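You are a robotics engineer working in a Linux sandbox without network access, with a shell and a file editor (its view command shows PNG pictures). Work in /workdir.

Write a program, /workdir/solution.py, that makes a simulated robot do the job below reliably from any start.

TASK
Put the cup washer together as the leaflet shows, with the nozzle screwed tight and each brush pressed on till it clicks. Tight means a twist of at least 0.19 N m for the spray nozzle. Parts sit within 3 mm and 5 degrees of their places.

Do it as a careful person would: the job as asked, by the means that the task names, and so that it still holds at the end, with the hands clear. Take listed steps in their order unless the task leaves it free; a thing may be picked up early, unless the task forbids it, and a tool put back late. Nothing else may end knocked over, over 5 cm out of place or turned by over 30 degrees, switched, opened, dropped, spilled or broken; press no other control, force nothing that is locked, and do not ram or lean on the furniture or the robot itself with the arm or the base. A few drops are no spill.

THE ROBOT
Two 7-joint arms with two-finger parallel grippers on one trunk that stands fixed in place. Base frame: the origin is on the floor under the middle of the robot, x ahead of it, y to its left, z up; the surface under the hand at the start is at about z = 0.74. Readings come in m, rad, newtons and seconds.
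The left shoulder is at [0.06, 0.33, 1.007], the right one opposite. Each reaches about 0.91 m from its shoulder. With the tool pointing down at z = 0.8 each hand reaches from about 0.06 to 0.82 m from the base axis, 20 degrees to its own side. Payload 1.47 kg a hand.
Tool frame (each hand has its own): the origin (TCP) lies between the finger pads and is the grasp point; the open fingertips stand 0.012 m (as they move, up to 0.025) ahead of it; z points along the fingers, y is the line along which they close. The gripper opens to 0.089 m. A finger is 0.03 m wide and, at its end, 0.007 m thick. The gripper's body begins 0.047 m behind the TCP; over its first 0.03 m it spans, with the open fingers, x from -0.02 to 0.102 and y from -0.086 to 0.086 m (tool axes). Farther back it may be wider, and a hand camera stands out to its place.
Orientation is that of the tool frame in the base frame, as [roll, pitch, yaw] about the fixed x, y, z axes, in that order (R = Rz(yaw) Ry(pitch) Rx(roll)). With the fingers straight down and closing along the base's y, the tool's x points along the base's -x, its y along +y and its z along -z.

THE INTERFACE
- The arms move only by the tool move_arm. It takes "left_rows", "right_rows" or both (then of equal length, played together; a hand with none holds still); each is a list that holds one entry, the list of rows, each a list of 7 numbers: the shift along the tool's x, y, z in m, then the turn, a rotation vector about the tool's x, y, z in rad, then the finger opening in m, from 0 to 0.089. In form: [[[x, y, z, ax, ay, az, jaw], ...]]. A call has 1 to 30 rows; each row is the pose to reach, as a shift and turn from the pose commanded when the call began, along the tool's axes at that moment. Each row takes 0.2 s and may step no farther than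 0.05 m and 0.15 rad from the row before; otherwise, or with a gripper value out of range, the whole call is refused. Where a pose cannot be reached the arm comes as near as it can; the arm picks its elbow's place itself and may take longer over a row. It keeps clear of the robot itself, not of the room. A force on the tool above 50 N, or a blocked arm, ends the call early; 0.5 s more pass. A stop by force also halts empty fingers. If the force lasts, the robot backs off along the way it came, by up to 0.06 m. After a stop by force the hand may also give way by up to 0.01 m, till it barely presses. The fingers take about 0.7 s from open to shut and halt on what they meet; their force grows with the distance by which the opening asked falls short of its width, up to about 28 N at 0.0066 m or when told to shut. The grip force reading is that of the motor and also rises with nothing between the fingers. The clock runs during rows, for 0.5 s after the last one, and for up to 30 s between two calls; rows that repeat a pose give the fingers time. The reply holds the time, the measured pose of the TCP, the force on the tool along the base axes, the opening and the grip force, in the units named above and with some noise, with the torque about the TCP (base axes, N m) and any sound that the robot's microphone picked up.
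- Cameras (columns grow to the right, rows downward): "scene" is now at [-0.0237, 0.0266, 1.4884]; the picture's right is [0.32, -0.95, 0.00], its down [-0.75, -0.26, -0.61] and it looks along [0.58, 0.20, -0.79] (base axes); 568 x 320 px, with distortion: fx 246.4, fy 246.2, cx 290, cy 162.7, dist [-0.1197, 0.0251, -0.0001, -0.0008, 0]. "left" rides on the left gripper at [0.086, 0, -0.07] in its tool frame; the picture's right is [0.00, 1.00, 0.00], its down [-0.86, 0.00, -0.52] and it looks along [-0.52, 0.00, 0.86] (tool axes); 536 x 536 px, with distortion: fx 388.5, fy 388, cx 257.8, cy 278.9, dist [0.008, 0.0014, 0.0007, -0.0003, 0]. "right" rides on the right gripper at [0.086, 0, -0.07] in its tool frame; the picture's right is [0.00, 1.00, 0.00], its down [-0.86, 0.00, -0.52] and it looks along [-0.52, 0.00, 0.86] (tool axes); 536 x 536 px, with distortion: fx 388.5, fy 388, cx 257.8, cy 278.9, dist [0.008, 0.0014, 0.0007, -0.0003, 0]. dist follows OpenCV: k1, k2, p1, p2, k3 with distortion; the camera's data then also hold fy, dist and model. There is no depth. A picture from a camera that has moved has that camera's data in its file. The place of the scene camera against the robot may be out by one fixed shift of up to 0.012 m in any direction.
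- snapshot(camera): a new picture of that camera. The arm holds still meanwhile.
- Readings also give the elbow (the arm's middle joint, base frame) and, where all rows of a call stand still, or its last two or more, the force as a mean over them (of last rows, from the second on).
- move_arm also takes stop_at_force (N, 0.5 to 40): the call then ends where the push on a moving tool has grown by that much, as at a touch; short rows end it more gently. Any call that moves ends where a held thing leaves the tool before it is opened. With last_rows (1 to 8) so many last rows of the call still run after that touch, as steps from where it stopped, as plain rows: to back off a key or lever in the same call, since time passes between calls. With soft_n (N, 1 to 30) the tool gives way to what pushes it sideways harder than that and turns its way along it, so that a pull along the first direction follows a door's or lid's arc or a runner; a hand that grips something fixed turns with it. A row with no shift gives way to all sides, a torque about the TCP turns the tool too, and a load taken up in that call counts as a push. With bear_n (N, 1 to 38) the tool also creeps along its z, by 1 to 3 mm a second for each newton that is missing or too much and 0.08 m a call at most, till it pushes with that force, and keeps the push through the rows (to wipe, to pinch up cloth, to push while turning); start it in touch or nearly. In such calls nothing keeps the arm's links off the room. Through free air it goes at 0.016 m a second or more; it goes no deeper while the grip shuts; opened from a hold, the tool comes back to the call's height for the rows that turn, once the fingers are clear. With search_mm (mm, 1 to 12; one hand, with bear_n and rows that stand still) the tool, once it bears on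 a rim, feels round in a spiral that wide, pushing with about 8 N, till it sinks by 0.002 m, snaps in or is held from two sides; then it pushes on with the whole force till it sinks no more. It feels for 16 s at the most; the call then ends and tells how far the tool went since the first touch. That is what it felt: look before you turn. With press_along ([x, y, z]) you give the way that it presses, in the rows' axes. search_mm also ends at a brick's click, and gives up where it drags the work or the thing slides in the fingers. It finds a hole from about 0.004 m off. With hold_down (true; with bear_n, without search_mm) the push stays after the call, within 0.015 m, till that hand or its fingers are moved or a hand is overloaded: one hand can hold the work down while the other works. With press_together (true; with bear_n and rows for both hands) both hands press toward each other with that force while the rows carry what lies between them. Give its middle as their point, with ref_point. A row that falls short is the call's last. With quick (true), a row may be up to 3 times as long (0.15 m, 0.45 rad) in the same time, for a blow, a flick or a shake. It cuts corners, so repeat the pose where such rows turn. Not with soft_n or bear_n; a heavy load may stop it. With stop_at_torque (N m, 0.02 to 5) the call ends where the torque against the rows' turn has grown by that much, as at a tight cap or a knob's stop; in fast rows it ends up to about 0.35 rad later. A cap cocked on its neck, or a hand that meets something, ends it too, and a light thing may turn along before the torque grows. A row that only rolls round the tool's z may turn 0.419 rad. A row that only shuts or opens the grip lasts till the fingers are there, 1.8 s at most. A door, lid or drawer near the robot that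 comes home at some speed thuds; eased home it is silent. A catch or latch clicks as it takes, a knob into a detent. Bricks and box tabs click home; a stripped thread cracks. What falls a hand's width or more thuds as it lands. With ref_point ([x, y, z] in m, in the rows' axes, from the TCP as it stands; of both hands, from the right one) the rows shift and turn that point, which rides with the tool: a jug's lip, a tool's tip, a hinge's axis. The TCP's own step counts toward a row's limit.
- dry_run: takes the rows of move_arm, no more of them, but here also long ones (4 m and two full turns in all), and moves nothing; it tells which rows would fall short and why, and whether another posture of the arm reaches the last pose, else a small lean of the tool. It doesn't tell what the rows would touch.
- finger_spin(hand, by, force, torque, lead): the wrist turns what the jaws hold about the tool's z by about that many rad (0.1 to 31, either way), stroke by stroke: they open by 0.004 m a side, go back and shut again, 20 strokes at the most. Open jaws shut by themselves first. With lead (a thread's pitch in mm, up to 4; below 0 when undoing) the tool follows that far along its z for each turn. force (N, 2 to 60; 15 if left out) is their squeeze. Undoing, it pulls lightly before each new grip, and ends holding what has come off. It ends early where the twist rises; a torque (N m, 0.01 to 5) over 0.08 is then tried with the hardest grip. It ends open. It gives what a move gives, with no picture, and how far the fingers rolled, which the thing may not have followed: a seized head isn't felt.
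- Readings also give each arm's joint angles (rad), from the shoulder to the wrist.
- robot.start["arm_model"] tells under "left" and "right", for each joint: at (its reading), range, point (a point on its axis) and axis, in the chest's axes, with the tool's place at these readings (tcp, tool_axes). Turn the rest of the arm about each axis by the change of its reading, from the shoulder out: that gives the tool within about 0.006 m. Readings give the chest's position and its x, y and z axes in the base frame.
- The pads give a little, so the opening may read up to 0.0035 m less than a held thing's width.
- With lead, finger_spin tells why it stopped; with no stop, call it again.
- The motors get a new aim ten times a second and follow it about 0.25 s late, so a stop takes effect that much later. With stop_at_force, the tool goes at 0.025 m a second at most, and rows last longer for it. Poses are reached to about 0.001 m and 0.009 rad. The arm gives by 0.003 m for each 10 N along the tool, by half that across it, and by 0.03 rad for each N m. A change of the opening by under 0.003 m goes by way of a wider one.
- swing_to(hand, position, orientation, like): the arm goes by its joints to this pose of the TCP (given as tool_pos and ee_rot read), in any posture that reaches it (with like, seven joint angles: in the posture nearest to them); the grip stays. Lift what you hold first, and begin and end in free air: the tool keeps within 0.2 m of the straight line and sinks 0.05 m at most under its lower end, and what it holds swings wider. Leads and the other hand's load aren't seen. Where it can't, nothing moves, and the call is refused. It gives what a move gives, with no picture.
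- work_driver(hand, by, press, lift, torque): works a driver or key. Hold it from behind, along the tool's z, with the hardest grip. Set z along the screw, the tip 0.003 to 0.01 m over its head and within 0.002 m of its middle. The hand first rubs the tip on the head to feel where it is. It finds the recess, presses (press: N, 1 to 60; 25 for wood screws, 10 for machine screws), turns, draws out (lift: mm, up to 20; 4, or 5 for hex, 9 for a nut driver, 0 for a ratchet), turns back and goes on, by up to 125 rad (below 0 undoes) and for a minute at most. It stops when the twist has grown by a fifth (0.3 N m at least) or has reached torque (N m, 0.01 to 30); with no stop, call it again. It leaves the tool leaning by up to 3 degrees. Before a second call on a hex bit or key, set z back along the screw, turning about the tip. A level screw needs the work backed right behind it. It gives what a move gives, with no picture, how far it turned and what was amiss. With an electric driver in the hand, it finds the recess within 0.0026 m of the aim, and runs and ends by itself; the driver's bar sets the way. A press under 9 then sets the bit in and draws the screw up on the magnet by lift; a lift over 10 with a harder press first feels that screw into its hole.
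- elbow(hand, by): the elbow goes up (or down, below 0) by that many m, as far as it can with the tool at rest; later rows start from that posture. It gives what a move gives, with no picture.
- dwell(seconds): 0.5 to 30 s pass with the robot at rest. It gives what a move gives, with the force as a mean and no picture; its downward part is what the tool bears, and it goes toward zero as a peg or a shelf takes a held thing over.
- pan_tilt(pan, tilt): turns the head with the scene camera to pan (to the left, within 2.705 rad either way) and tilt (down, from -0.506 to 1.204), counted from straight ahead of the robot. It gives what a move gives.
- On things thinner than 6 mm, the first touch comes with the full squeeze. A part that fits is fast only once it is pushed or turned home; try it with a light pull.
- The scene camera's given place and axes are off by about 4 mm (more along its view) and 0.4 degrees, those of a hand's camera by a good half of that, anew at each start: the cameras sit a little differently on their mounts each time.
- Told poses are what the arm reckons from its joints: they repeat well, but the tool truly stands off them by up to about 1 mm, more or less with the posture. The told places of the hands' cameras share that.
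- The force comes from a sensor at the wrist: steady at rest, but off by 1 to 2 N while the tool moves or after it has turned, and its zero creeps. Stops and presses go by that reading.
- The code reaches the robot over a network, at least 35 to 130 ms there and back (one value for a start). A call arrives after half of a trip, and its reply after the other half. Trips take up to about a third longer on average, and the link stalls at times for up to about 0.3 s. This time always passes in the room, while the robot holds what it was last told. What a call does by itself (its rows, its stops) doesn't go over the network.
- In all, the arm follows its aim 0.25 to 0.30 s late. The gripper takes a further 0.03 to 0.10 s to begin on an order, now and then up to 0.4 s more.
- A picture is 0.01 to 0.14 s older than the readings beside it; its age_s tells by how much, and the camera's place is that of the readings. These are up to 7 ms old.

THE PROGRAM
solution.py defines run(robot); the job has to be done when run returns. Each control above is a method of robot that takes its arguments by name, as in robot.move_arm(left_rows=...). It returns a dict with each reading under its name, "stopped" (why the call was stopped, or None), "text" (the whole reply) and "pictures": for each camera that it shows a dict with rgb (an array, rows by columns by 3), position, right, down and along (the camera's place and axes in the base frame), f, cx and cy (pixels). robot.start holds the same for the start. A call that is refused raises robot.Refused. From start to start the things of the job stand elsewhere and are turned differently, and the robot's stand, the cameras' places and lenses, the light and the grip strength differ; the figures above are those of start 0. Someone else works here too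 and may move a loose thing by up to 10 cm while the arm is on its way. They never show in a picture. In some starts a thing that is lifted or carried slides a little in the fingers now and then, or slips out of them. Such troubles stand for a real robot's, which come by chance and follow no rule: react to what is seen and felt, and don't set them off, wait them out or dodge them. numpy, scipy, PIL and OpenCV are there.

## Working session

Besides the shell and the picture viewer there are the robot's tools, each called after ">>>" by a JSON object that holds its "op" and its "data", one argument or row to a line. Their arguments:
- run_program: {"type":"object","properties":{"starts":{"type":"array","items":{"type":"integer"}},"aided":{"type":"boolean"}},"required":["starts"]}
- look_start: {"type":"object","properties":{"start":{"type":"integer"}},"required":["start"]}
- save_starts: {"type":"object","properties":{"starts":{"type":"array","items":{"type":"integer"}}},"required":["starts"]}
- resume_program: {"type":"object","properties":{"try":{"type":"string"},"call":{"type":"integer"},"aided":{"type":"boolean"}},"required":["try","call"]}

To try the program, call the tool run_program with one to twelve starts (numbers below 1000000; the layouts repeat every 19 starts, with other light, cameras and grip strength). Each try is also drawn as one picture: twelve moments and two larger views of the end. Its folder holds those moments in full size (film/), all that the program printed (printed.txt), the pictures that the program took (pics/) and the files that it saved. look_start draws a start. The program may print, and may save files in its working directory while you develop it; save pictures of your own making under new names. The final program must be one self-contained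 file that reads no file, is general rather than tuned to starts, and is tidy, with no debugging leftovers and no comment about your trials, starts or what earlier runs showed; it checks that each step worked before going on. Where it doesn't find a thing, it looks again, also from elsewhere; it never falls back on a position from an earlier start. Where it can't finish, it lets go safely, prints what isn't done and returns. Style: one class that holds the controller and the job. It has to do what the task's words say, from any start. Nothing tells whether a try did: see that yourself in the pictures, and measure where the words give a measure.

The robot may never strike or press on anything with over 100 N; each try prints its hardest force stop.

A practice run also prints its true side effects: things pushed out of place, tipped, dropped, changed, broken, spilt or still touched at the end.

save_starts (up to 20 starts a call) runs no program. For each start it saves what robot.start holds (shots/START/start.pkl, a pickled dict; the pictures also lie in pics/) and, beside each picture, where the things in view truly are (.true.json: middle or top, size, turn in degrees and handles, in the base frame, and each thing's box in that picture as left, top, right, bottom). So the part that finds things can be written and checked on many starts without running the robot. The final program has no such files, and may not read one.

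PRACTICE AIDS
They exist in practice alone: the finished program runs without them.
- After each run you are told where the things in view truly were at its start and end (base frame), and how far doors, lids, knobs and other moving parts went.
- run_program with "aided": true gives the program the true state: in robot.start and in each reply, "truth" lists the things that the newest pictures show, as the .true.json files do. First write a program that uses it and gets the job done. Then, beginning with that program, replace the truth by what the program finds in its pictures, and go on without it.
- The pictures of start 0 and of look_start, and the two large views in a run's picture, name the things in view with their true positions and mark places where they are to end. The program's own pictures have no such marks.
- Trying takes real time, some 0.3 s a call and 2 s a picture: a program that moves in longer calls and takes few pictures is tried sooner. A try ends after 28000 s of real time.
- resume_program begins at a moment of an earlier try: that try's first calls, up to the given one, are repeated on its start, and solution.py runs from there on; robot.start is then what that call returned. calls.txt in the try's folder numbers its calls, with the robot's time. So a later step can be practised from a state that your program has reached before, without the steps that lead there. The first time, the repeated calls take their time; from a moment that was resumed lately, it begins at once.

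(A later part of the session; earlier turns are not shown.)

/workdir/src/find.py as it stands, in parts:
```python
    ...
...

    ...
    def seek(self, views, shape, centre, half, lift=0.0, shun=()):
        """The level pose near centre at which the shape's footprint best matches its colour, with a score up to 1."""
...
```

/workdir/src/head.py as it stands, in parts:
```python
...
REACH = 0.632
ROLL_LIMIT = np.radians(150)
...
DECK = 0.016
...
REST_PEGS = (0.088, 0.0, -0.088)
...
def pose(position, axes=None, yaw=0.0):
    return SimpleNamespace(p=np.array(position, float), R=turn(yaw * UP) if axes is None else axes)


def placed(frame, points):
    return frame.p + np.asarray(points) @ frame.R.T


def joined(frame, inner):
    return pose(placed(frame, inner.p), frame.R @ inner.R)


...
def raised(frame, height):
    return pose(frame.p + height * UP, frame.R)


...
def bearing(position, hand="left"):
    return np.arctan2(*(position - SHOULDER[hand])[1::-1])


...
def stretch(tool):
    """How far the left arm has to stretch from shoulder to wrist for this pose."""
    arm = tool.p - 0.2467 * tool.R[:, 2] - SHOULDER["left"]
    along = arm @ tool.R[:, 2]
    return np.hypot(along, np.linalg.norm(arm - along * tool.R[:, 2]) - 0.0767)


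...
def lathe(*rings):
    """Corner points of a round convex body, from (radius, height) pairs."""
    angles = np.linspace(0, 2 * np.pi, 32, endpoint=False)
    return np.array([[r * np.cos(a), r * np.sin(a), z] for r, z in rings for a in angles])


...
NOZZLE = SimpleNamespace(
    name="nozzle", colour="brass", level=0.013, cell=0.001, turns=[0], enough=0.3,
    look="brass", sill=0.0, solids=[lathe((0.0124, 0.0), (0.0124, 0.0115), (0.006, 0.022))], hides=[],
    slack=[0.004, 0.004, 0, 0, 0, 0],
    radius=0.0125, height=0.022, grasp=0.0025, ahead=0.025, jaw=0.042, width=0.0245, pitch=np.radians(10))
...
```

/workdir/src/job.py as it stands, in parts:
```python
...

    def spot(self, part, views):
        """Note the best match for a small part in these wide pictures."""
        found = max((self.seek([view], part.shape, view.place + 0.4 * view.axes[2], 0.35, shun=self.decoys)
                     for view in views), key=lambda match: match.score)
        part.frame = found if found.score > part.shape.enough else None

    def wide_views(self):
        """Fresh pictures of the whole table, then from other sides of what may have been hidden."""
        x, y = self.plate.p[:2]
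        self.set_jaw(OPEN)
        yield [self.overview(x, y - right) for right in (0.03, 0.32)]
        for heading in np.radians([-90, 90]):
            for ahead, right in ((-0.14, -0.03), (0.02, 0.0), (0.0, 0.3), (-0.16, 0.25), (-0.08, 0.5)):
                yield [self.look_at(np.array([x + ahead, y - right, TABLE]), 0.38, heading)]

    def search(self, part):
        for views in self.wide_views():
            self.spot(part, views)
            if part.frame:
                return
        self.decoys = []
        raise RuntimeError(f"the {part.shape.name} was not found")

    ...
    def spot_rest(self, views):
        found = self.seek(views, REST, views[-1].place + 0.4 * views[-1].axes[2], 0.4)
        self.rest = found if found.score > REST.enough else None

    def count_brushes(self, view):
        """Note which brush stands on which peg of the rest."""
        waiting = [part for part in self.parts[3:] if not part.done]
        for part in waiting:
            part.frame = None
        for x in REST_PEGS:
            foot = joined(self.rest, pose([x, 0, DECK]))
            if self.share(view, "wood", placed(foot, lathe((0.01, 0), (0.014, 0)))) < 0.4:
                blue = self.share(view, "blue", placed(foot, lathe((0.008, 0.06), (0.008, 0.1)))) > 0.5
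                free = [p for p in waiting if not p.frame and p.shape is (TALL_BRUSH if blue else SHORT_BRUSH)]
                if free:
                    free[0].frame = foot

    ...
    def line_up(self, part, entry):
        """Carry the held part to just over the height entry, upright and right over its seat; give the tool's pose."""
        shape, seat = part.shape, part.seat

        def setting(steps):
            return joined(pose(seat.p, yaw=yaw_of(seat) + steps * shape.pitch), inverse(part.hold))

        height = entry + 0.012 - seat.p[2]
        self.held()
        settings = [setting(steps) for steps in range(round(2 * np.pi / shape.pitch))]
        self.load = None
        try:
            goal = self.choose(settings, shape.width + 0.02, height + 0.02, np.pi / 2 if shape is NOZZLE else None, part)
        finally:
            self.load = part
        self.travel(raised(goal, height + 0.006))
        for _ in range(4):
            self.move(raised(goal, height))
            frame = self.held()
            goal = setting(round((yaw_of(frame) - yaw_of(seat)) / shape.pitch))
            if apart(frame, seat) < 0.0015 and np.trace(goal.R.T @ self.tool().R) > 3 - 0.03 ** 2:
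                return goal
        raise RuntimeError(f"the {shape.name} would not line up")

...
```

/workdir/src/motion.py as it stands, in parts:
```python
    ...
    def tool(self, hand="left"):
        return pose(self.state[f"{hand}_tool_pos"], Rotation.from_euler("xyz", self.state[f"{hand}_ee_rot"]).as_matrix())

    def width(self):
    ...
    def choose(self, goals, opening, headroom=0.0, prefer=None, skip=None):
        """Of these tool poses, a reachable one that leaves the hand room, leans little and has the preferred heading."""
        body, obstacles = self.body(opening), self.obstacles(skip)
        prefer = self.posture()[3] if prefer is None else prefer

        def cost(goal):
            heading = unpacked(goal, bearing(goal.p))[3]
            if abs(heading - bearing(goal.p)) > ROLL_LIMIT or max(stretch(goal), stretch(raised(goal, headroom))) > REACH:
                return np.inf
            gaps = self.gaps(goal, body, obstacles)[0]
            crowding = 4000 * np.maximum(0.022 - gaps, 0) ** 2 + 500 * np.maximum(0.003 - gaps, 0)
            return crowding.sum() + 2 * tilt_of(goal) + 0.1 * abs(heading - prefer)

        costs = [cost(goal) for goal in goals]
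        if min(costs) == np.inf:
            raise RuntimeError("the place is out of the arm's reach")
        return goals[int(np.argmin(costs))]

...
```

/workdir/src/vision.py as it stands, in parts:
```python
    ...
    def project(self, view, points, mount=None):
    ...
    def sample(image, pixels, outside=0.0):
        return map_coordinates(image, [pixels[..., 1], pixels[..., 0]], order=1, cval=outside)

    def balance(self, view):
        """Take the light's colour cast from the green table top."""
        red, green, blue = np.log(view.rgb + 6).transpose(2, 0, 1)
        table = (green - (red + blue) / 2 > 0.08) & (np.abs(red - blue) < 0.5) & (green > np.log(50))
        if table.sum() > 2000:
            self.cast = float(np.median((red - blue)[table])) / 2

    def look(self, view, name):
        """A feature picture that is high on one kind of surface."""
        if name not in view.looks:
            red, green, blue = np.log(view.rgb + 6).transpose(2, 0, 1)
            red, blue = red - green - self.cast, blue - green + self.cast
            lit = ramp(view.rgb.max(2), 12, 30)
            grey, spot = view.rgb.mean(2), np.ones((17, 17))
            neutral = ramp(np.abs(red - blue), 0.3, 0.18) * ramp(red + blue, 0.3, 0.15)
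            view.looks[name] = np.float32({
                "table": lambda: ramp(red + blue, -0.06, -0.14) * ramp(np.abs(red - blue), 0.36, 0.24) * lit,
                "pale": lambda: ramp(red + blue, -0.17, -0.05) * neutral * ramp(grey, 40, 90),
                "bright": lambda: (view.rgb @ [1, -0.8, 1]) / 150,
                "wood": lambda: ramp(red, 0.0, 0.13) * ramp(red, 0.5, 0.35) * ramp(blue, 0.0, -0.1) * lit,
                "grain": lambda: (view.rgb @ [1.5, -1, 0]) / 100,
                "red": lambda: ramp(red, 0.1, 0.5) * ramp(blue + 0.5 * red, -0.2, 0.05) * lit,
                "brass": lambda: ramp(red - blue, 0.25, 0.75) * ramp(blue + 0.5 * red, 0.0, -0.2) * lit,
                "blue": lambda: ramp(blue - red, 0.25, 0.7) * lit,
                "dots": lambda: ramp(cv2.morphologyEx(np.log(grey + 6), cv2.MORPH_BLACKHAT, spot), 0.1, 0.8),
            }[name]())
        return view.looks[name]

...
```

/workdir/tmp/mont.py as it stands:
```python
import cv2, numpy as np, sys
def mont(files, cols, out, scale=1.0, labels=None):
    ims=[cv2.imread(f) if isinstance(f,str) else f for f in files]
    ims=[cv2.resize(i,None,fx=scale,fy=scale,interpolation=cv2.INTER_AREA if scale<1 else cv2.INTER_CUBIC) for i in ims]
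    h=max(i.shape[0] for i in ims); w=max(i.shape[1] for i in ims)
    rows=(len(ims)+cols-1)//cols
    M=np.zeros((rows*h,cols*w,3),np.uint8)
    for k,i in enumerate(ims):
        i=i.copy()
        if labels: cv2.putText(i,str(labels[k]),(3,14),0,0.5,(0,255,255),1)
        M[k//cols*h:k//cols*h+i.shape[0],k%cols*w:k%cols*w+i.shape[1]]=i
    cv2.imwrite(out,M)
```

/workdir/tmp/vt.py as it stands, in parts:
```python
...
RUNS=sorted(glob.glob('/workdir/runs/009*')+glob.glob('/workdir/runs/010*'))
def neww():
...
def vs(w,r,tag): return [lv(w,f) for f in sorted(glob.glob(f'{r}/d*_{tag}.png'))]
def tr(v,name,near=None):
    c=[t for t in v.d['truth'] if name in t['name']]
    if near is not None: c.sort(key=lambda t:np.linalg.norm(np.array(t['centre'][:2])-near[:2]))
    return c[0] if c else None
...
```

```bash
                self.move(raised(self.tool(), -0.2), 0.004, stop_at_force=4)
        finally:
            if self.load or self.jaw["left"] == 0 or self.gaps(self.tool(), self.body(OPEN), self.obstacles()).min() < 0.01:
                self.release()

    # ------------------------------------------------------------------ the job

    def put_on_post(self, part):
        grip = self.approach_part(part)
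        if part.done:
            return
        self.take(part, grip)
        self.insert(part, TABLE + POST_TOP)
        self.release()
        self.upright_elbow()
        self.inspect(part)
        if not part.done:
            raise RuntimeError(f"the {part.shape.name} is not seated on the post")

    def screw_on(self, part):
        """Set the nozzle on the post and turn it down, stroke by stroke, with the camera clear of the leaflet."""
        if not part.done:
            self.put_on_post(part)
        start = pose(self.plate.p + 0.082 * UP, attitude(bearing(self.plate.p) + ROLL_LIMIT))
        self.set_jaw(0.038)
        self.travel(raised(start, 0.05))
        self.upright_elbow()
        for _ in range(24):
            self.move(start, 0.01)
            self.move(start)
            reply = self.call("finger_spin", hand="left", by=2.0, force=15, torque=TWIST, lead=1.5)
            if reply["stopped"] or "stopped" in reply["text"]:
                break
        tight = "rose to the torque" in reply["text"]
        self.stay()
        self.rise(0.06)
        down = self.measure(self.snapshot(), NOZZLE, raised(self.plate, NOZZLE_TIGHT), NOZZLE.slack)
        if down.quality < 0.45:
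            part.done = False
        if not (tight and part.done and apart(down, self.plate) < 0.002):
            raise RuntimeError("the nozzle is not screwed down tight")

    def press_on(self, part):
        self.take(part, self.approach_brush(part))
        self.clicked = False
        self.insert(part, TABLE + PEG_TOP)
        for force in (12, 18, 25):
            self.stay(6, bear_n=force, press_along=(-UP @ self.tool().R).tolist())
            if self.clicked:
                break
        else:
            raise RuntimeError(f"the {part.shape.name} did not click")
        part.done = True
        self.release()

    def persist(self, step, *arguments):
        """Do a step; after a setback get the hand free and begin it again, a few times."""
        for tries_left in reversed(range(6)):
            try:
                return step(*arguments)
            except (RuntimeError, self.robot.Refused) as setback:
                print(f"Setback: {setback}.")
                self.let_go()
                if not tries_left:
                    raise

    def run(self):
        strainer, star, nozzle, tall, inner, outer = self.parts
        steps = [("find the washer's base", self.survey),
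                 ("put the strainer on", self.put_on_post, strainer),
                 ("put the star on", self.put_on_post, star),
                 ("screw the nozzle tight", self.screw_on, nozzle),
                 ("press the tall brush on", self.press_on, tall),
                 ("press the inner short brush on", self.press_on, inner),
                 ("press the outer short brush on", self.press_on, outer)]
        try:
            self.clear_hands()
            while steps:
                self.persist(*steps[0][1:])
                steps.pop(0)
            print("The cup washer is put together.")
        except (RuntimeError, self.robot.Refused) as setback:
            print(f"Gave up: {setback}. Not done: {'; '.join(step[0] for step in steps)}.")
        try:
            self.look_at(self.plate.p + 0.1 * self.plate.R[:, 0], 0.45, 0.0) if self.plate else None
        except (RuntimeError, self.robot.Refused) as setback:
            print(f"The hand stays where it is: {setback}.")
E
python - <<'E'
f=open('/workdir/src/find.py').read()
f=f.replace('''    def top_view(''','''    def share(self, view, look, points):
        """The mean of a feature where these points appear."""
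        return self.sample(self.look(view, look), self.project(view, points)).mean()

    def top_view(''',1)
f=f.replace('''        grid = np.stack(np.meshgrid(centre[0] + steps, centre[1] + steps, [TABLE + level], indexing="ij"), -1)[:, :, 0]
''','''        grid = np.stack(np.meshgrid(centre[0] + steps, centre[1] + steps, [TABLE + level], indexing="ij"), -1)[:, :, 0]
''').replace('''            value, seen = np.maximum(value, clear * self.sample(self.look(view, look), pixels)), np.maximum(seen, clear)
''','''            value = np.maximum(value, clear * self.sample(self.look(view, look), pixels))
            seen = np.maximum(seen, clear)
''')
open('/workdir/src/find.py','w').write(f)
E
cat > src/dev.py <<'E'


class Dev(CupWasher):
    def __init__(s, robot):
        super().__init__(robot); s.k=0; s.out=open('log.txt','w'); s.truth=robot.start.get('truth',[]); s.elb=9; s.tag='survey'; s.notes=[]
    def log(s,*a): print('%6.1f'%s.state['time_s'],*a,file=s.out,flush=True)
    def call(s,control,**k):
        try: return super().call(control,**k)
        finally:
            ex=[l[:170] for l in s.state['text'].split('\n') if not l.startswith(('time_s','left_','right_','chest','head','stops so far','hardest')) and 'joints allow' not in l and 'changed by as much' not in l]
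            if s.room: s.elb=min(s.elb,s.room[0][1]-1-s.state['left_elbow'][1])
            if ex: s.log('  !',control,ex,np.round(s.tool().p,4),'w',s.width(),'tq',s.state['left_torque'][2])
            for l in ex:
                if 'leant' in l or 'blocked' in l or 'out of reach' in l: s.notes.append('%.0f %s'%(s.state['time_s'],l[:70]))
    def snapshot(s):
        import json,sys
        o=s.robot.snapshot(camera='left'); p=o['pictures']['left']; s.truth=o.get('truth',[]); s.k+=1
        tag=s.tag+'_'+sys._getframe(1).f_code.co_name
        cv2.imwrite(f'd{s.k:03d}_{tag}.png',p['rgb'][:,:,::-1])
        d={k:(np.asarray(v).tolist()) for k,v in p.items() if k!='rgb'}
        d.update(truth=s.truth,tool=s.state['left_tool_pos'],rot=s.state['left_ee_rot'],width=s.width(),mount=s.mount.tolist(),cast=s.cast,plate=s.plate and [*s.plate.p,yaw_of(s.plate)],hold=s.load and [s.load.hold.p.tolist(),s.load.hold.R.tolist()])
        json.dump(d,open(f'd{s.k:03d}_{tag}.json','w'))
        s.log('  pic',s.k,tag,np.round(s.tool().p,3),'hd %.0f tilt %.0f'%(np.degrees(s.posture()[3]),np.degrees(tilt_of(s.tool()))),'J3 %.2f'%s.state['left_joint angles'][2])
        return s.view_of(p,s.tool(),s.width())
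    def cmp(s,what,part,f):
        if f is None: return s.log(what,part.shape.name,None)
        c=placed(f,[0,0,part.shape.height/2]); T=[t for t in s.truth if t['name'].endswith(part.shape.name)]
        t=min(T,key=lambda t:np.linalg.norm(t['centre']-c)) if T else None
        s.log(what,part.shape.name,np.round(f.p,4),'yaw %.1f tilt %.1f q %.2f s %.2f'%(np.degrees(yaw_of(f)),np.degrees(tilt_of(f)),getattr(f,'quality',-1),getattr(f,'score',-1)),t and ('err',np.round((c-t['centre'])*1000,1),t['yaw'],t['tilt']))
    def inspect(s,part):
        r=super().inspect(part); s.cmp('inspect %.4f done=%s'%(r,part.done),part,part.frame); return r
    def spot(s,part,views):
        super().spot(part,views); s.cmp('spot',part,part.frame)
    def held(s):
        if s.load.shape in BRUSHES and 'DEVPIC': s.snapshot()
        f=super().held(); s.cmp('held',s.load,f); return f
    def take(s,part,grip):
        s.cmp('take',part,part.frame); s.log('   grip hd %.0f tilt %.0f gap %.3f'%(np.degrees(grip.heading),np.degrees(grip.tilt),s.gaps(grip,s.body(part.shape.jaw),s.obstacles(part)).min()))
        super().take(part,grip); s.log('   took',np.round(part.source.p-grip.p,4),'w',s.width(),'g',s.state['left_grip_force'])
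    def insert(s,part,entry):
        t=s.state['time_s']; super().insert(part,entry); f=joined(s.tool(),part.hold); s.log('inserted',np.round((f.p-part.seat.p)*1000,1),'F',s.state['left_force'])
    def rise(s,h,step=0.02):
        if h==0.005: s.notes.append('peck '+s.tag); s.log('   peck',np.round((joined(s.tool(),s.load.hold).p-s.load.seat.p)*1000,1))
        super().rise(h,step)
    def fit_rest(s,views,reaches):
        f=super().fit_rest(views,reaches); s.log('   rest',len(views),np.round(f.p[:2],4),'%.1f q%.2f'%(np.degrees(yaw_of(f)),f.quality),[p.frame is not None for p in s.parts[3:]]); return f
    def calibrate(s,views):
        super().calibrate(views); s.log('plate',np.round(s.plate.p,4),'%.2f q%.2f'%(np.degrees(yaw_of(s.plate)),s.plate.quality),'mount',np.round(s.mount*1000,1),'wall %.3f'%(s.room[0][1]-1-s.plate.p[1]),'leaflet',[(round(r[1]-s.plate.p[1],2),round(r[0]-r[3]-s.plate.p[0],3)) for r in np.array(s.room[1:]).tolist()])
    def measure(s,view,shape,frame,slack):
        f=super().measure(view,shape,frame,slack); s.log('     meas',np.round((f.p-frame.p)*1000,1),'q%.2f'%f.quality); return f
    def follow(s,way,step,hand='left',**k):
        if len(way)>10: s.log('   travel',np.round(way[-1,:3],3),'top %.3f'%way[:,2].max(),'hd %.0f'%np.degrees(way[-1,3]))
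        return super().follow(way,step,hand,**k)
    def persist(s,step,*a):
        if a: s.tag=a[0].shape.name.split()[0]
        s.log('STEP',step.__name__,s.tag); return super().persist(step,*a)
    def let_go(s):
        import sys
        s.log('SETBACK',sys.exc_info()[1]); super().let_go()


def run(robot):
    d=Dev(robot); d.run(); print('elbow %.3f t %.0f pics %d'%(d.elb,d.state['time_s'],d.k),d.notes[:8])
E
cat > build.py <<'E'
import sys
r=lambda n:open(f'/workdir/src/{n}.py').read()
body=r('head')+'\n\nclass CupWasher:\n    """The arm\'s controller, the vision and the job."""\n\n'+r('motion')+r('vision')+r('find')+r('job')
open('/workdir/tmp/lib.py','w').write(body)
open('/workdir/solution.py','w').write(body+(r('dev') if 'dev' in sys.argv else '\n\ndef run(robot):\n    CupWasher(robot).run()\n'))
for i,l in enumerate(body.split('\n')):
    if len(l)>120: print('long',i+1,len(l),l.strip()[:60])
print(len(body.split('\n')),'lines')
E
python build.py dev; python -c "import solution"; cat > tmp/vt.py <<'E'
import sys,glob,json,pickle,os; sys.path.insert(0,'/workdir/tmp')
from mont import *
exec(open('/workdir/tmp/lib.py').read())
np.set_printoptions(precision=2,suppress=True,linewidth=170)
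RUNS=sorted(glob.glob('/workdir/runs/009*')+glob.glob('/workdir/runs/010*'))
def neww():
    return CupWasher(SimpleNamespace(start=None))
def lv(w,fn):
    d=json.load(open(fn[:-4]+'.json')); d['rgb']=cv2.imread(fn)[:,:,::-1]
    if 'mount' in d and not getattr(w,'keep',0):
        w.mount=np.array(d['mount']); w.cast=d['cast']
        if d['plate']: w.plate=pose(d['plate'][:3],yaw=d['plate'][3])
    v=w.view_of(d,pose(d['tool'],Rotation.from_euler('xyz',d['rot']).as_matrix()),d['width']); v.d=d; v.fn=fn; return v
def vs(w,r,tag): return [lv(w,f) for f in sorted(glob.glob(f'{r}/d*_{tag}.png'))]
def tr(v,name,near=None):
    c=[t for t in v.d['truth'] if name in t['name']]
    if near is not None: c.sort(key=lambda t:np.linalg.norm(np.array(t['centre'][:2])-near[:2]))
    return c[0] if c else None
def draw(w,v,shape,frame,covers=(),half=None,k=2,look=False):
    pts,n,found,st=w.edges(v,shape,frame,covers,3); px=w.project(v,placed(frame,pts))
    im=np.uint8(255*(v.rgb[:,:,::-1]/255)**0.7) if not look else cv2.cvtColor(np.uint8(np.clip(w.look(v,shape.look),0,1)*200),cv2.COLOR_GRAY2BGR)
    o=np.zeros(2) if half is None else np.round(w.project(v,frame.p+[0,0,0.008]))-half
    sz=536 if half is None else 2*half
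    im=cv2.warpAffine(np.ascontiguousarray(im),np.array([[k,0,-o[0]*k],[0,k,-o[1]*k]],float),(int(sz*k),int(sz*k)),flags=cv2.INTER_CUBIC)
    for p,f,s in zip(px,found,st):
        cv2.circle(im,tuple(np.int32((p-o)*k*16)),10,(0,255,0),-1,cv2.LINE_AA,4)
        if s>0.3: cv2.circle(im,tuple(np.int32((f-o)*k*16)),10,(255,0,255),-1,cv2.LINE_AA,4)
    return im
def show(r,ks,cols=4,scale=0.7):
    f=[glob.glob(f'{r}/d%03d_*.png'%k)[0] for k in ks]
    mont([cv2.imread(x)[::-1,::-1] for x in f],cols,'/workdir/tmp/a.png',scale,[x.split('/')[-1] for x in f])
E
cat > tmp/t10.py <<'E'
from vt import *
import time
for r in RUNS:
    w=neww(); S=vs(w,r,'survey'); post=np.array(S[0].d['post']); v=S[0]; w.balance(v); t0=time.time()
    found=w.seek([v],PLATE,v.place,0.4)
    ends=[found,pose(placed(found,[0.1764,0,0]),yaw=yaw_of(found)+np.pi)]
    rim=lathe(*[(q,0.03) for q in np.arange(0.042,0.056,0.002)])
    sc=[w.share(v,'dots',placed(e,rim)) for e in ends]; w.plate=ends[np.argmax(sc)]
    w.plate=w.fit(S[:2],PLATE,w.plate,[0.01,0.01,0,0,0,0.05]); w.map_room(S); w.spot_rest(S); w.count_brushes(S[-1])
    for p in w.parts[:3]: w.spot(p,S)
    e=[]
    for p in w.parts:
        T=[tr(v,p.shape.name,p.frame.p) for v in S if tr(v,p.shape.name)] if p.frame else []
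        e.append(int(min(np.linalg.norm(t['centre'][:2]-p.frame.p[:2]) for t in T)*1000) if T else None)
    R=np.array(w.room[1:])
    print(r[-7:],np.round(sorted(sc),2),np.round((w.plate.p[:2]-post)*1000),'wall %.3f'%(w.room[0][1]-1-post[1]),e,'%.1fs'%(time.time()-t0),' '.join('%.0f:%.0f'%(100*(a[1]-post[1]),100*(a[0]-a[3]-post[0])) for a in R))
E
cd tmp; python t10.py
```

```text
long 188 121 return pose(self.state[f"{hand}_tool_pos"], Rotation.from_eu
long 287 121 """Of these tool poses, a reachable one that leaves the hand
long 293 122 if abs(heading - bearing(goal.p)) > ROLL_LIMIT or max(stretc
long 871 121 goal = self.choose(settings, shape.width + 0.02, height + 0.
long 918 124 if self.load or self.jaw["left"] == 0 or self.gaps(self.tool
1003 lines
_start3 [0.   0.12] [-3. -1.] wall 0.199 [2, 2, 1, 10, 10, 10] 5.1s -26:14 -23:14 -20:14 -17:14 -14:14 -11:15 -8:15 -5:14 -2:14 1:14 4:15 7:15 10:15 13:15 16:15
_start0 [0.   0.09] [3. 2.] wall 0.202 [2, 3, 5, 6, 6, None] 5.5s -29:11 -26:10 -23:10 -20:11 -17:12 -14:13 -11:14 -8:15 -5:16 -2:17 1:17
start10 [0.   0.15] [-0.  3.] wall 0.203 [1, 4, 6, 5, 5, 5] 5.0s -29:14 -26:14 -23:14 -20:14 -17:15 -14:15 -11:15 -8:15 -5:16 -2:16 1:16 4:16 7:17 10:17
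start11 [0.01 0.14] [-5.  4.] wall 0.199 [4, 4, 9, 14, 13, 12] 5.0s -29:12 -26:12 -23:12 -20:12 -17:12 -14:13 -11:13 -8:13 -5:13 -2:13 1:13 4:13 7:13 10:13 13:13 16:15
start12 [0.  0.1] [ 1. -1.] wall 0.199 [0, 0, 1, 4, 1, 1] 4.9s -29:16 -26:9 -23:9 -20:10 -17:10 -14:11 -11:11 -8:12 -5:12 -2:13 1:13 4:13 7:14 10:14 13:15 16:15
start13 [0.   0.09] [-0.  2.] wall 0.202 [2, 1, 1, 3, 5, None] 5.0s -35:16 -32:11 -29:11 -26:12 -23:12 -20:13 -17:14 -14:15 -11:15 -8:16 -5:17
_start2 [0.   0.08] [ 6. -1.] wall 0.204 [4, 4, 6, 7, 7, 7] 4.9s -26:14 -23:14 -20:15 -17:15 -14:16 -11:16 -8:17
_start4 [0.01 0.12] [ 5. -2.] wall 0.198 [5, 5, 5, 3, 2, 2] 4.2s -29:8 -26:8 -23:8 -20:9 -17:9 -14:9 -11:9 -8:10 -5:10 -2:10 1:10 4:10 7:11 10:11 13:11 16:16
_start5 [0.   0.16] [ 3. -2.] wall 0.198 [2, 5, 1, 2, 0, 0] 4.0s -32:13 -29:13 -26:13 -23:14 -20:14 -17:14 -14:14 -11:14 -8:15 -5:15 -2:15 1:15 4:16 7:16 10:16
_start6 [0.   0.11] [-2.  0.] wall 0.200 [2, 3, 5, 5, 3, 1] 4.6s -29:17 -26:16 -23:15 -20:15 -17:14 -14:14 -11:13 -8:12 -5:12 -2:11 1:11 4:10 7:9 10:9 13:9 16:15
_start7 [0.  0.1] [1. 4.] wall 0.204 [3, 2, 5, 10, 7, 5] 4.4s -26:17 -23:17 -20:17 -17:17 -14:17 -11:17 -8:17 -5:16 -2:16 1:16 4:16 7:16 10:16 13:16 16:16
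_start8 [0.   0.09] [1. 1.] wall 0.201 [2, 2, 193, 4, 5, 4] 4.9s -26:14 -23:14 -20:13 -17:13 -14:13 -11:13 -8:13 -5:13 -2:13 1:13 4:12 7:12 10:12 13:12 16:12
_start9 [0.   0.12] [1. 2.] wall 0.202 [1, 1, 5, 9, 7, 6] 5.4s -29:9 -26:9 -23:9 -20:9 -17:9 -14:10 -11:10 -8:10 -5:10 -2:11 1:11 4:11 7:11 10:12 13:12 16:12
```

```bash
cd /workdir/tmp; cat > t11.py <<'E'
from vt import *
ims=[]
for r in RUNS:
    w=neww(); S=vs(w,r,'survey'); w.balance(S[0]); w.spot_rest(S); v=S[-1]
    o=['%.2f'%w.share(v,'wood',placed(joined(w.rest,pose([x,0,DECK])),lathe((0.01,0),(0.014,0)))) for x in REST_PEGS]
    T=[tr(v,'nozzle') for v in S if tr(v,'nozzle')][0]; c=np.array(T['centre']); q=[]
    for v in S:
        a=w.seek([v],NOZZLE,c,0.04); b=w.seek([v],NOZZLE,v.place+0.4*v.axes[2],0.35,shun=[c])
        q.append('%.2f/%.2f'%(a.score,b.score))
        for f in (a,b):
            if v is S[-1]:
                p=np.int32(np.clip(w.project(v,f.p+[0,0,0.012]),30,505)); ims.append(np.uint8(v.rgb[p[1]-30:p[1]+30,p[0]-30:p[0]+30,::-1]))
    print(r[-7:],o,q)
mont(ims,8,'a.png',3)
E
python t11.py
```

```text
_start3 ['0.12', '0.11', '0.18'] ['0.94/0.05', '0.95/0.03', '-0.08/0.59']
_start0 ['0.00', '0.33', '0.48'] ['0.94/0.23', '0.24/0.10', '0.89/0.73']
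start10 ['0.00', '0.28', '0.35'] ['0.95/0.22', '0.96/0.17', '0.90/0.71']
start11 ['0.16', '0.31', '0.26'] ['0.94/0.09', '0.91/0.18', '0.73/0.75']
start12 ['0.00', '0.29', '0.28'] ['0.89/0.21', '0.89/0.17', '0.93/0.74']
start13 ['0.00', '0.27', '0.46'] ['0.59/0.23', '0.62/0.19', '0.81/0.76']
_start2 ['0.00', '0.27', '0.30'] ['0.86/0.21', '-0.08/0.12', '0.68/0.55']
_start4 ['0.00', '0.28', '0.36'] ['0.75/0.24', '0.65/0.20', '0.86/0.68']
_start5 ['0.00', '0.20', '0.24'] ['-0.08/0.17', '-0.08/0.19', '0.92/0.74']
_start6 ['0.00', '0.21', '0.21'] ['0.82/0.25', '0.90/0.19', '0.93/0.66']
_start7 ['0.00', '0.33', '0.40'] ['0.85/0.08', '0.89/0.11', '0.51/0.74']
_start8 ['0.00', '0.18', '0.22'] ['-0.01/0.16', '-0.08/0.20', '0.55/0.66']
_start9 ['0.05', '0.22', '0.25'] ['0.92/0.16', '0.02/0.13', '0.92/0.74']
```

View /workdir/tmp/a.png

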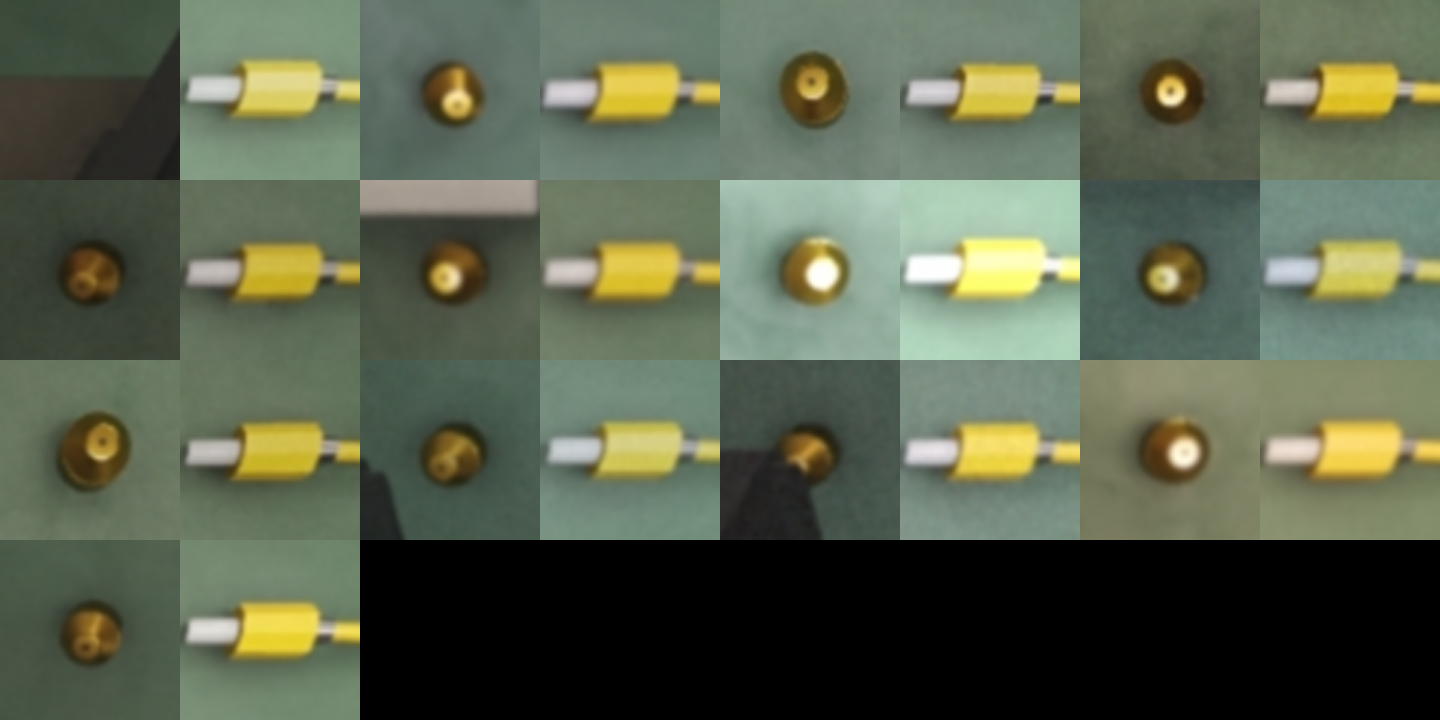

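```bash
cd /workdir; python - <<'E'
def sub(fn,a,b):
    s=open(fn).read(); assert s.count(a)==1,(fn,a,s.count(a)); open(fn,'w').write(s.replace(a,b))
sub('src/vision.py','''                "bright": lambda''','''                "light": lambda: grey,
                "bright": lambda''')
sub('src/job.py','''        found = max((self.seek([view], part.shape, view.place + 0.4 * view.axes[2], 0.35, shun=self.decoys)
                     for view in views), key=lambda match: match.score)
        part.frame = found if found.score > part.shape.enough else None
''','''        matches = []
        for view in views:
            for _ in range(3):
                found = self.seek([view], part.shape, view.place + 0.4 * view.axes[2], 0.35, shun=self.decoys)
                if found.score < part.shape.enough:
                    break
                if part.shape is not NOZZLE or self.metallic(view, found):
                    matches.append(found)
                    break
                self.decoys.append(found.p)
        part.frame = max(matches, key=lambda match: match.score, default=None)

    def metallic(self, view, frame):
        """Tell brass from yellow plastic: seen from above, much of it is darker than what it lies on."""
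        light = self.look(view, "light")
        own, around = (self.sample(light, self.project(view, placed(frame, lathe(*rings))))
                       for rings in ([(0.004, 0.012), (0.006, 0.012), (0.008, 0.012)], [(0.025, 0.0), (0.03, 0.0)]))
        return np.percentile(own, 25) < 0.85 * np.percentile(around, 60)
''')
sub('src/job.py','(0.014, 0)))) < 0.4:','(0.014, 0)))) < 0.7:')
sub('src/motion.py','''        return pose(self.state[f"{hand}_tool_pos"], Rotation.from_euler("xyz", self.state[f"{hand}_ee_rot"]).as_matrix())
''','''        axes = Rotation.from_euler("xyz", self.state[f"{hand}_ee_rot"]).as_matrix()
        return pose(self.state[f"{hand}_tool_pos"], axes)
''')
sub('src/motion.py','a reachable one that leaves the hand room, leans little and has the preferred heading','one in reach that leaves the hand room, leans little and has the preferred heading')
sub('src/motion.py','''            if abs(heading - bearing(goal.p)) > ROLL_LIMIT or max(stretch(goal), stretch(raised(goal, headroom))) > REACH:
''','''            farthest = max(stretch(goal), stretch(raised(goal, headroom)))
            if abs(heading - bearing(goal.p)) > ROLL_LIMIT or farthest > REACH:
''')
E
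python build.py dev; cd tmp; cat > t11.py <<'E'
from vt import *
for r in RUNS:
    w=neww(); S=vs(w,r,'survey'); w.balance(S[0])
    T=[tr(v,'nozzle') for v in S if tr(v,'nozzle')][0]; c=np.array(T['centre']); q=[]
    for v in S:
        for f in (w.seek([v],NOZZLE,c,0.04),w.seek([v],NOZZLE,v.place+0.4*v.axes[2],0.35,shun=[c])):
            if f.score>0.3:
                light=w.look(v,'light')
                own, around = (w.sample(light, w.project(v, placed(f, lathe(*rings)))) for rings in ([(0.004, 0.012), (0.006, 0.012), (0.008, 0.012)], [(0.025, 0.0), (0.03, 0.0)]))
                q.append(('N' if np.linalg.norm(f.p[:2]-c[:2])<0.03 else 'plug')+' %.2f'%(np.percentile(own,25)/np.percentile(around,60)))
    print(r[-7:],q)
E
python t11.py
```

```text
long 889 121 goal = self.choose(settings, shape.width + 0.02, height + 0.
long 936 124 if self.load or self.jaw["left"] == 0 or self.gaps(self.tool
1021 lines
_start3 ['N 0.96', 'N 0.92', 'plug 1.28']
_start0 ['N 0.60', 'N 0.68', 'plug 1.29']
start10 ['N 0.52', 'N 0.46', 'N 0.50', 'plug 1.27']
start11 ['N 0.58', 'N 0.54', 'N 0.52', 'plug 1.34']
start12 ['N 0.59', 'N 0.58', 'N 0.96', 'plug 1.34']
start13 ['N 0.65', 'N 0.58', 'N 0.84', 'plug 1.34']
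_start2 ['N 0.50', 'N 0.61', 'plug 1.09']
_start4 ['N 0.46', 'N 0.58', 'N 0.83', 'plug 1.25']
_start5 ['N 0.43', 'plug 1.32']
_start6 ['N 0.71', 'N 0.57', 'N 0.86', 'plug 1.27']
_start7 ['N 0.67', 'N 0.58', 'N 0.79', 'plug 1.27']
_start8 ['N 0.54', 'plug 1.37']
_start9 ['N 0.60', 'N 0.85', 'plug 1.33']
```

```bash
cd /workdir/tmp; cat > t11.py <<'E'
from vt import *
for r in RUNS:
    w=neww(); S=vs(w,r,'survey'); w.balance(S[0])
    T=[tr(v,'nozzle') for v in S if tr(v,'nozzle')][0]; c=np.array(T['centre']); q=[]
    for v in S:
        for f in (w.seek([v],NOZZLE,c,0.04),w.seek([v],NOZZLE,v.place+0.4*v.axes[2],0.35,shun=[c])):
            if f.score>0.3:
                light=w.look(v,'light')
                px=w.project(v,placed(f,lathe(*[(q_,0.012) for q_ in (0.005,0.007,0.009,0.011)]))); ar=w.project(v,placed(f,lathe((0.025,0),(0.03,0))))
                own=w.sample(light,px)[w.sample(w.look(v,'brass'),px)>0.9]
                q.append(('N' if np.linalg.norm(f.p[:2]-c[:2])<0.03 else 'plug')+' %.2f'%(np.percentile(own,30)/np.percentile(w.sample(light,ar),60)))
    print(r[-7:],q)
E
python t11.py
```

```text
_start3 ['N 0.78', 'N 0.75', 'plug 1.19']
_start0 ['N 0.52', 'N 0.61', 'plug 1.29']
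start10 ['N 0.54', 'N 0.47', 'N 0.47', 'plug 1.23']
start11 ['N 0.59', 'N 0.52', 'N 0.49', 'plug 1.34']
start12 ['N 0.56', 'N 0.53', 'N 0.85', 'plug 1.33']
start13 ['N 0.47', 'N 0.45', 'N 0.67', 'plug 1.34']
_start2 ['N 0.52', 'N 0.53', 'plug 1.07']
_start4 ['N 0.44', 'N 0.44', 'N 0.69', 'plug 1.20']
_start5 ['N 0.45', 'plug 1.31']
_start6 ['N 0.57', 'N 0.52', 'N 0.72', 'plug 1.21']
_start7 ['N 0.55', 'N 0.51', 'N 0.70', 'plug 1.27']
_start8 ['N 0.46', 'plug 1.30']
_start9 ['N 0.59', 'N 0.78', 'plug 1.32']
```

```bash
cd /workdir; cat > tmp/ed.py <<'E'
def sub(fn,a,b):
    fn='/workdir/src/'+fn+'.py'
    s=open(fn).read(); assert s.count(a)==1,(fn,a,s.count(a)); open(fn,'w').write(s.replace(a,b))
def method(fn,name,new):
    """replace a whole method"""
    import re
    fn='/workdir/src/'+fn+'.py'; s=open(fn).read()
    m=re.search(r'^(    @staticmethod\n)?    def '+name+r'\(.*?(?=^    def |^    @|^    # ---|\Z)',s,re.S|re.M); assert m,name
    open(fn,'w').write(s[:m.start()]+new+('\n' if m.end()<len(s) and new else '')+s[m.end():])
E
cd tmp; python - <<'E'
from ed import *
method('job','spot','''    def spot(self, part, views):
        """Note the best match for a small part in these wide pictures."""
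        matches = []
        for view in views:
            shun = list(self.decoys)
            for _ in range(3):
                found = self.seek([view], part.shape, view.place + 0.4 * view.axes[2], 0.35, shun=shun)
                if found.score < part.shape.enough:
                    break
                if part.shape is not NOZZLE or self.metallic(view, found):
                    matches.append(found)
                    break
                shun.append(found.p)
        part.frame = max(matches, key=lambda match: match.score, default=None)
''')
method('job','metallic','''    def metallic(self, view, frame):
        """Tell brass from yellow plastic: seen from above, its flank is darker than what it stands on."""
        flank, ground = (self.project(view, placed(frame, lathe(*[(r, z) for r in radii])))
                         for radii, z in (((0.005, 0.007, 0.009, 0.011), 0.012), ((0.025, 0.03), 0.0)))
        flank = flank[self.sample(self.look(view, "brass"), flank) > 0.9]
        own, around = (self.sample(self.look(view, "light"), pixels) for pixels in (flank, ground))
        return len(own) > 0 and np.percentile(own, 30) < 0.97 * np.percentile(around, 60)
''')
sub('job','''            goal = self.choose(settings, shape.width + 0.02, height + 0.02, np.pi / 2 if shape is NOZZLE else None, part)
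''','''            goal = self.choose(settings, shape.width + 0.02, height + 0.02, prefer, part)
''')
sub('job','''        height = entry + 0.012 - seat.p[2]
''','''        height, prefer = entry + 0.012 - seat.p[2], np.pi / 2 if shape is NOZZLE else None
''')
E
cd ..; python build.py dev
```

```text
long 938 124 if self.load or self.jaw["left"] == 0 or self.gaps(self.tool
1023 lines
```

>>> {"op": "run_program", "data": {
  "starts": [0,10],
  "aided": true
}}

```text
start 0: the program ran to its end; ended at 444 s after 214 calls; force stops 0; side effects: none; picture: runs/013_start0/film.png
truly, at the start (base frame, m): round strainer middle [0.466, 0.49, 0.748], turned -27.0 degrees; rinser star middle [0.43, 0.28, 0.748], turned -62.0 degrees; spray nozzle middle [0.404, 0.024, 0.751], turned -69.0 degrees; short brush middle [0.385, 0.128, 0.818], turned 81.0 degrees; tall brush middle [0.559, 0.101, 0.836], turned 81.0 degrees; short brush middle [0.472, 0.115, 0.818], turned 81.0 degrees; brush rest middle [0.472, 0.115, 0.755], turned -99.0 degrees; red line plug middle [0.6, -0.133, 0.748], turned -18.0 degrees; blue line plug middle [0.654, -0.133, 0.748], turned -18.0 degrees; yellow line plug middle [0.708, -0.133, 0.748], turned -18.0 degrees
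truly, at the end (base frame, m): round strainer middle [0.575, 0.404, 0.768], turned -27.0 degrees; rinser star middle [0.575, 0.402, 0.784], turned -88.0 degrees; spray nozzle middle [0.575, 0.403, 0.803], turned 28.0 degrees; short brush middle [0.575, 0.199, 0.819], turned 0.0 degrees; tall brush middle [0.575, 0.257, 0.836], turned 80.0 degrees; short brush middle [0.575, 0.315, 0.819], turned 160.0 degrees; cup washer leaflet middle [0.814, 0.305, 0.873], turned -107.0 degrees
The cup washer is put together.
elbow 0.244 t 443 pics 40 ['peck nozzle', 'peck nozzle', 'peck nozzle', 'peck nozzle', 'peck nozzle', 'peck short', 'peck short', 'peck short']

start 10: the program ran to its end; ended at 444 s after 202 calls; force stops 0; side effects: none; picture: runs/013_start10/film.png
truly, at the start (base frame, m): round strainer middle [0.474, 0.403, 0.748], turned -56.0 degrees; rinser star middle [0.443, 0.203, 0.748], turned -36.0 degrees; spray nozzle middle [0.689, 0.011, 0.751], turned 34.0 degrees; short brush middle [0.41, 0.011, 0.818], turned 90.0 degrees; tall brush middle [0.586, 0.011, 0.836], turned 90.0 degrees; short brush middle [0.498, 0.011, 0.818], turned 90.0 degrees; brush rest middle [0.498, 0.011, 0.755], turned -90.0 degrees; red line plug middle [0.65, -0.233, 0.748], turned -18.0 degrees; blue line plug middle [0.704, -0.233, 0.748], turned -18.0 degrees
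truly, at the end (base frame, m): round strainer middle [0.625, 0.304, 0.768], turned -56.0 degrees; rinser star middle [0.625, 0.303, 0.784], turned -30.0 degrees; spray nozzle middle [0.625, 0.303, 0.803], turned 31.0 degrees; short brush middle [0.625, 0.099, 0.819], turned 10.0 degrees; tall brush middle [0.625, 0.157, 0.836], turned 90.0 degrees; short brush middle [0.625, 0.215, 0.819], turned 170.0 degrees; cup washer leaflet middle [0.875, 0.221, 0.873], turned -95.0 degrees
The cup washer is put together.
elbow 0.147 t 444 pics 39 ['peck nozzle', 'peck nozzle', 'peck nozzle', 'peck nozzle', 'peck nozzle']
```

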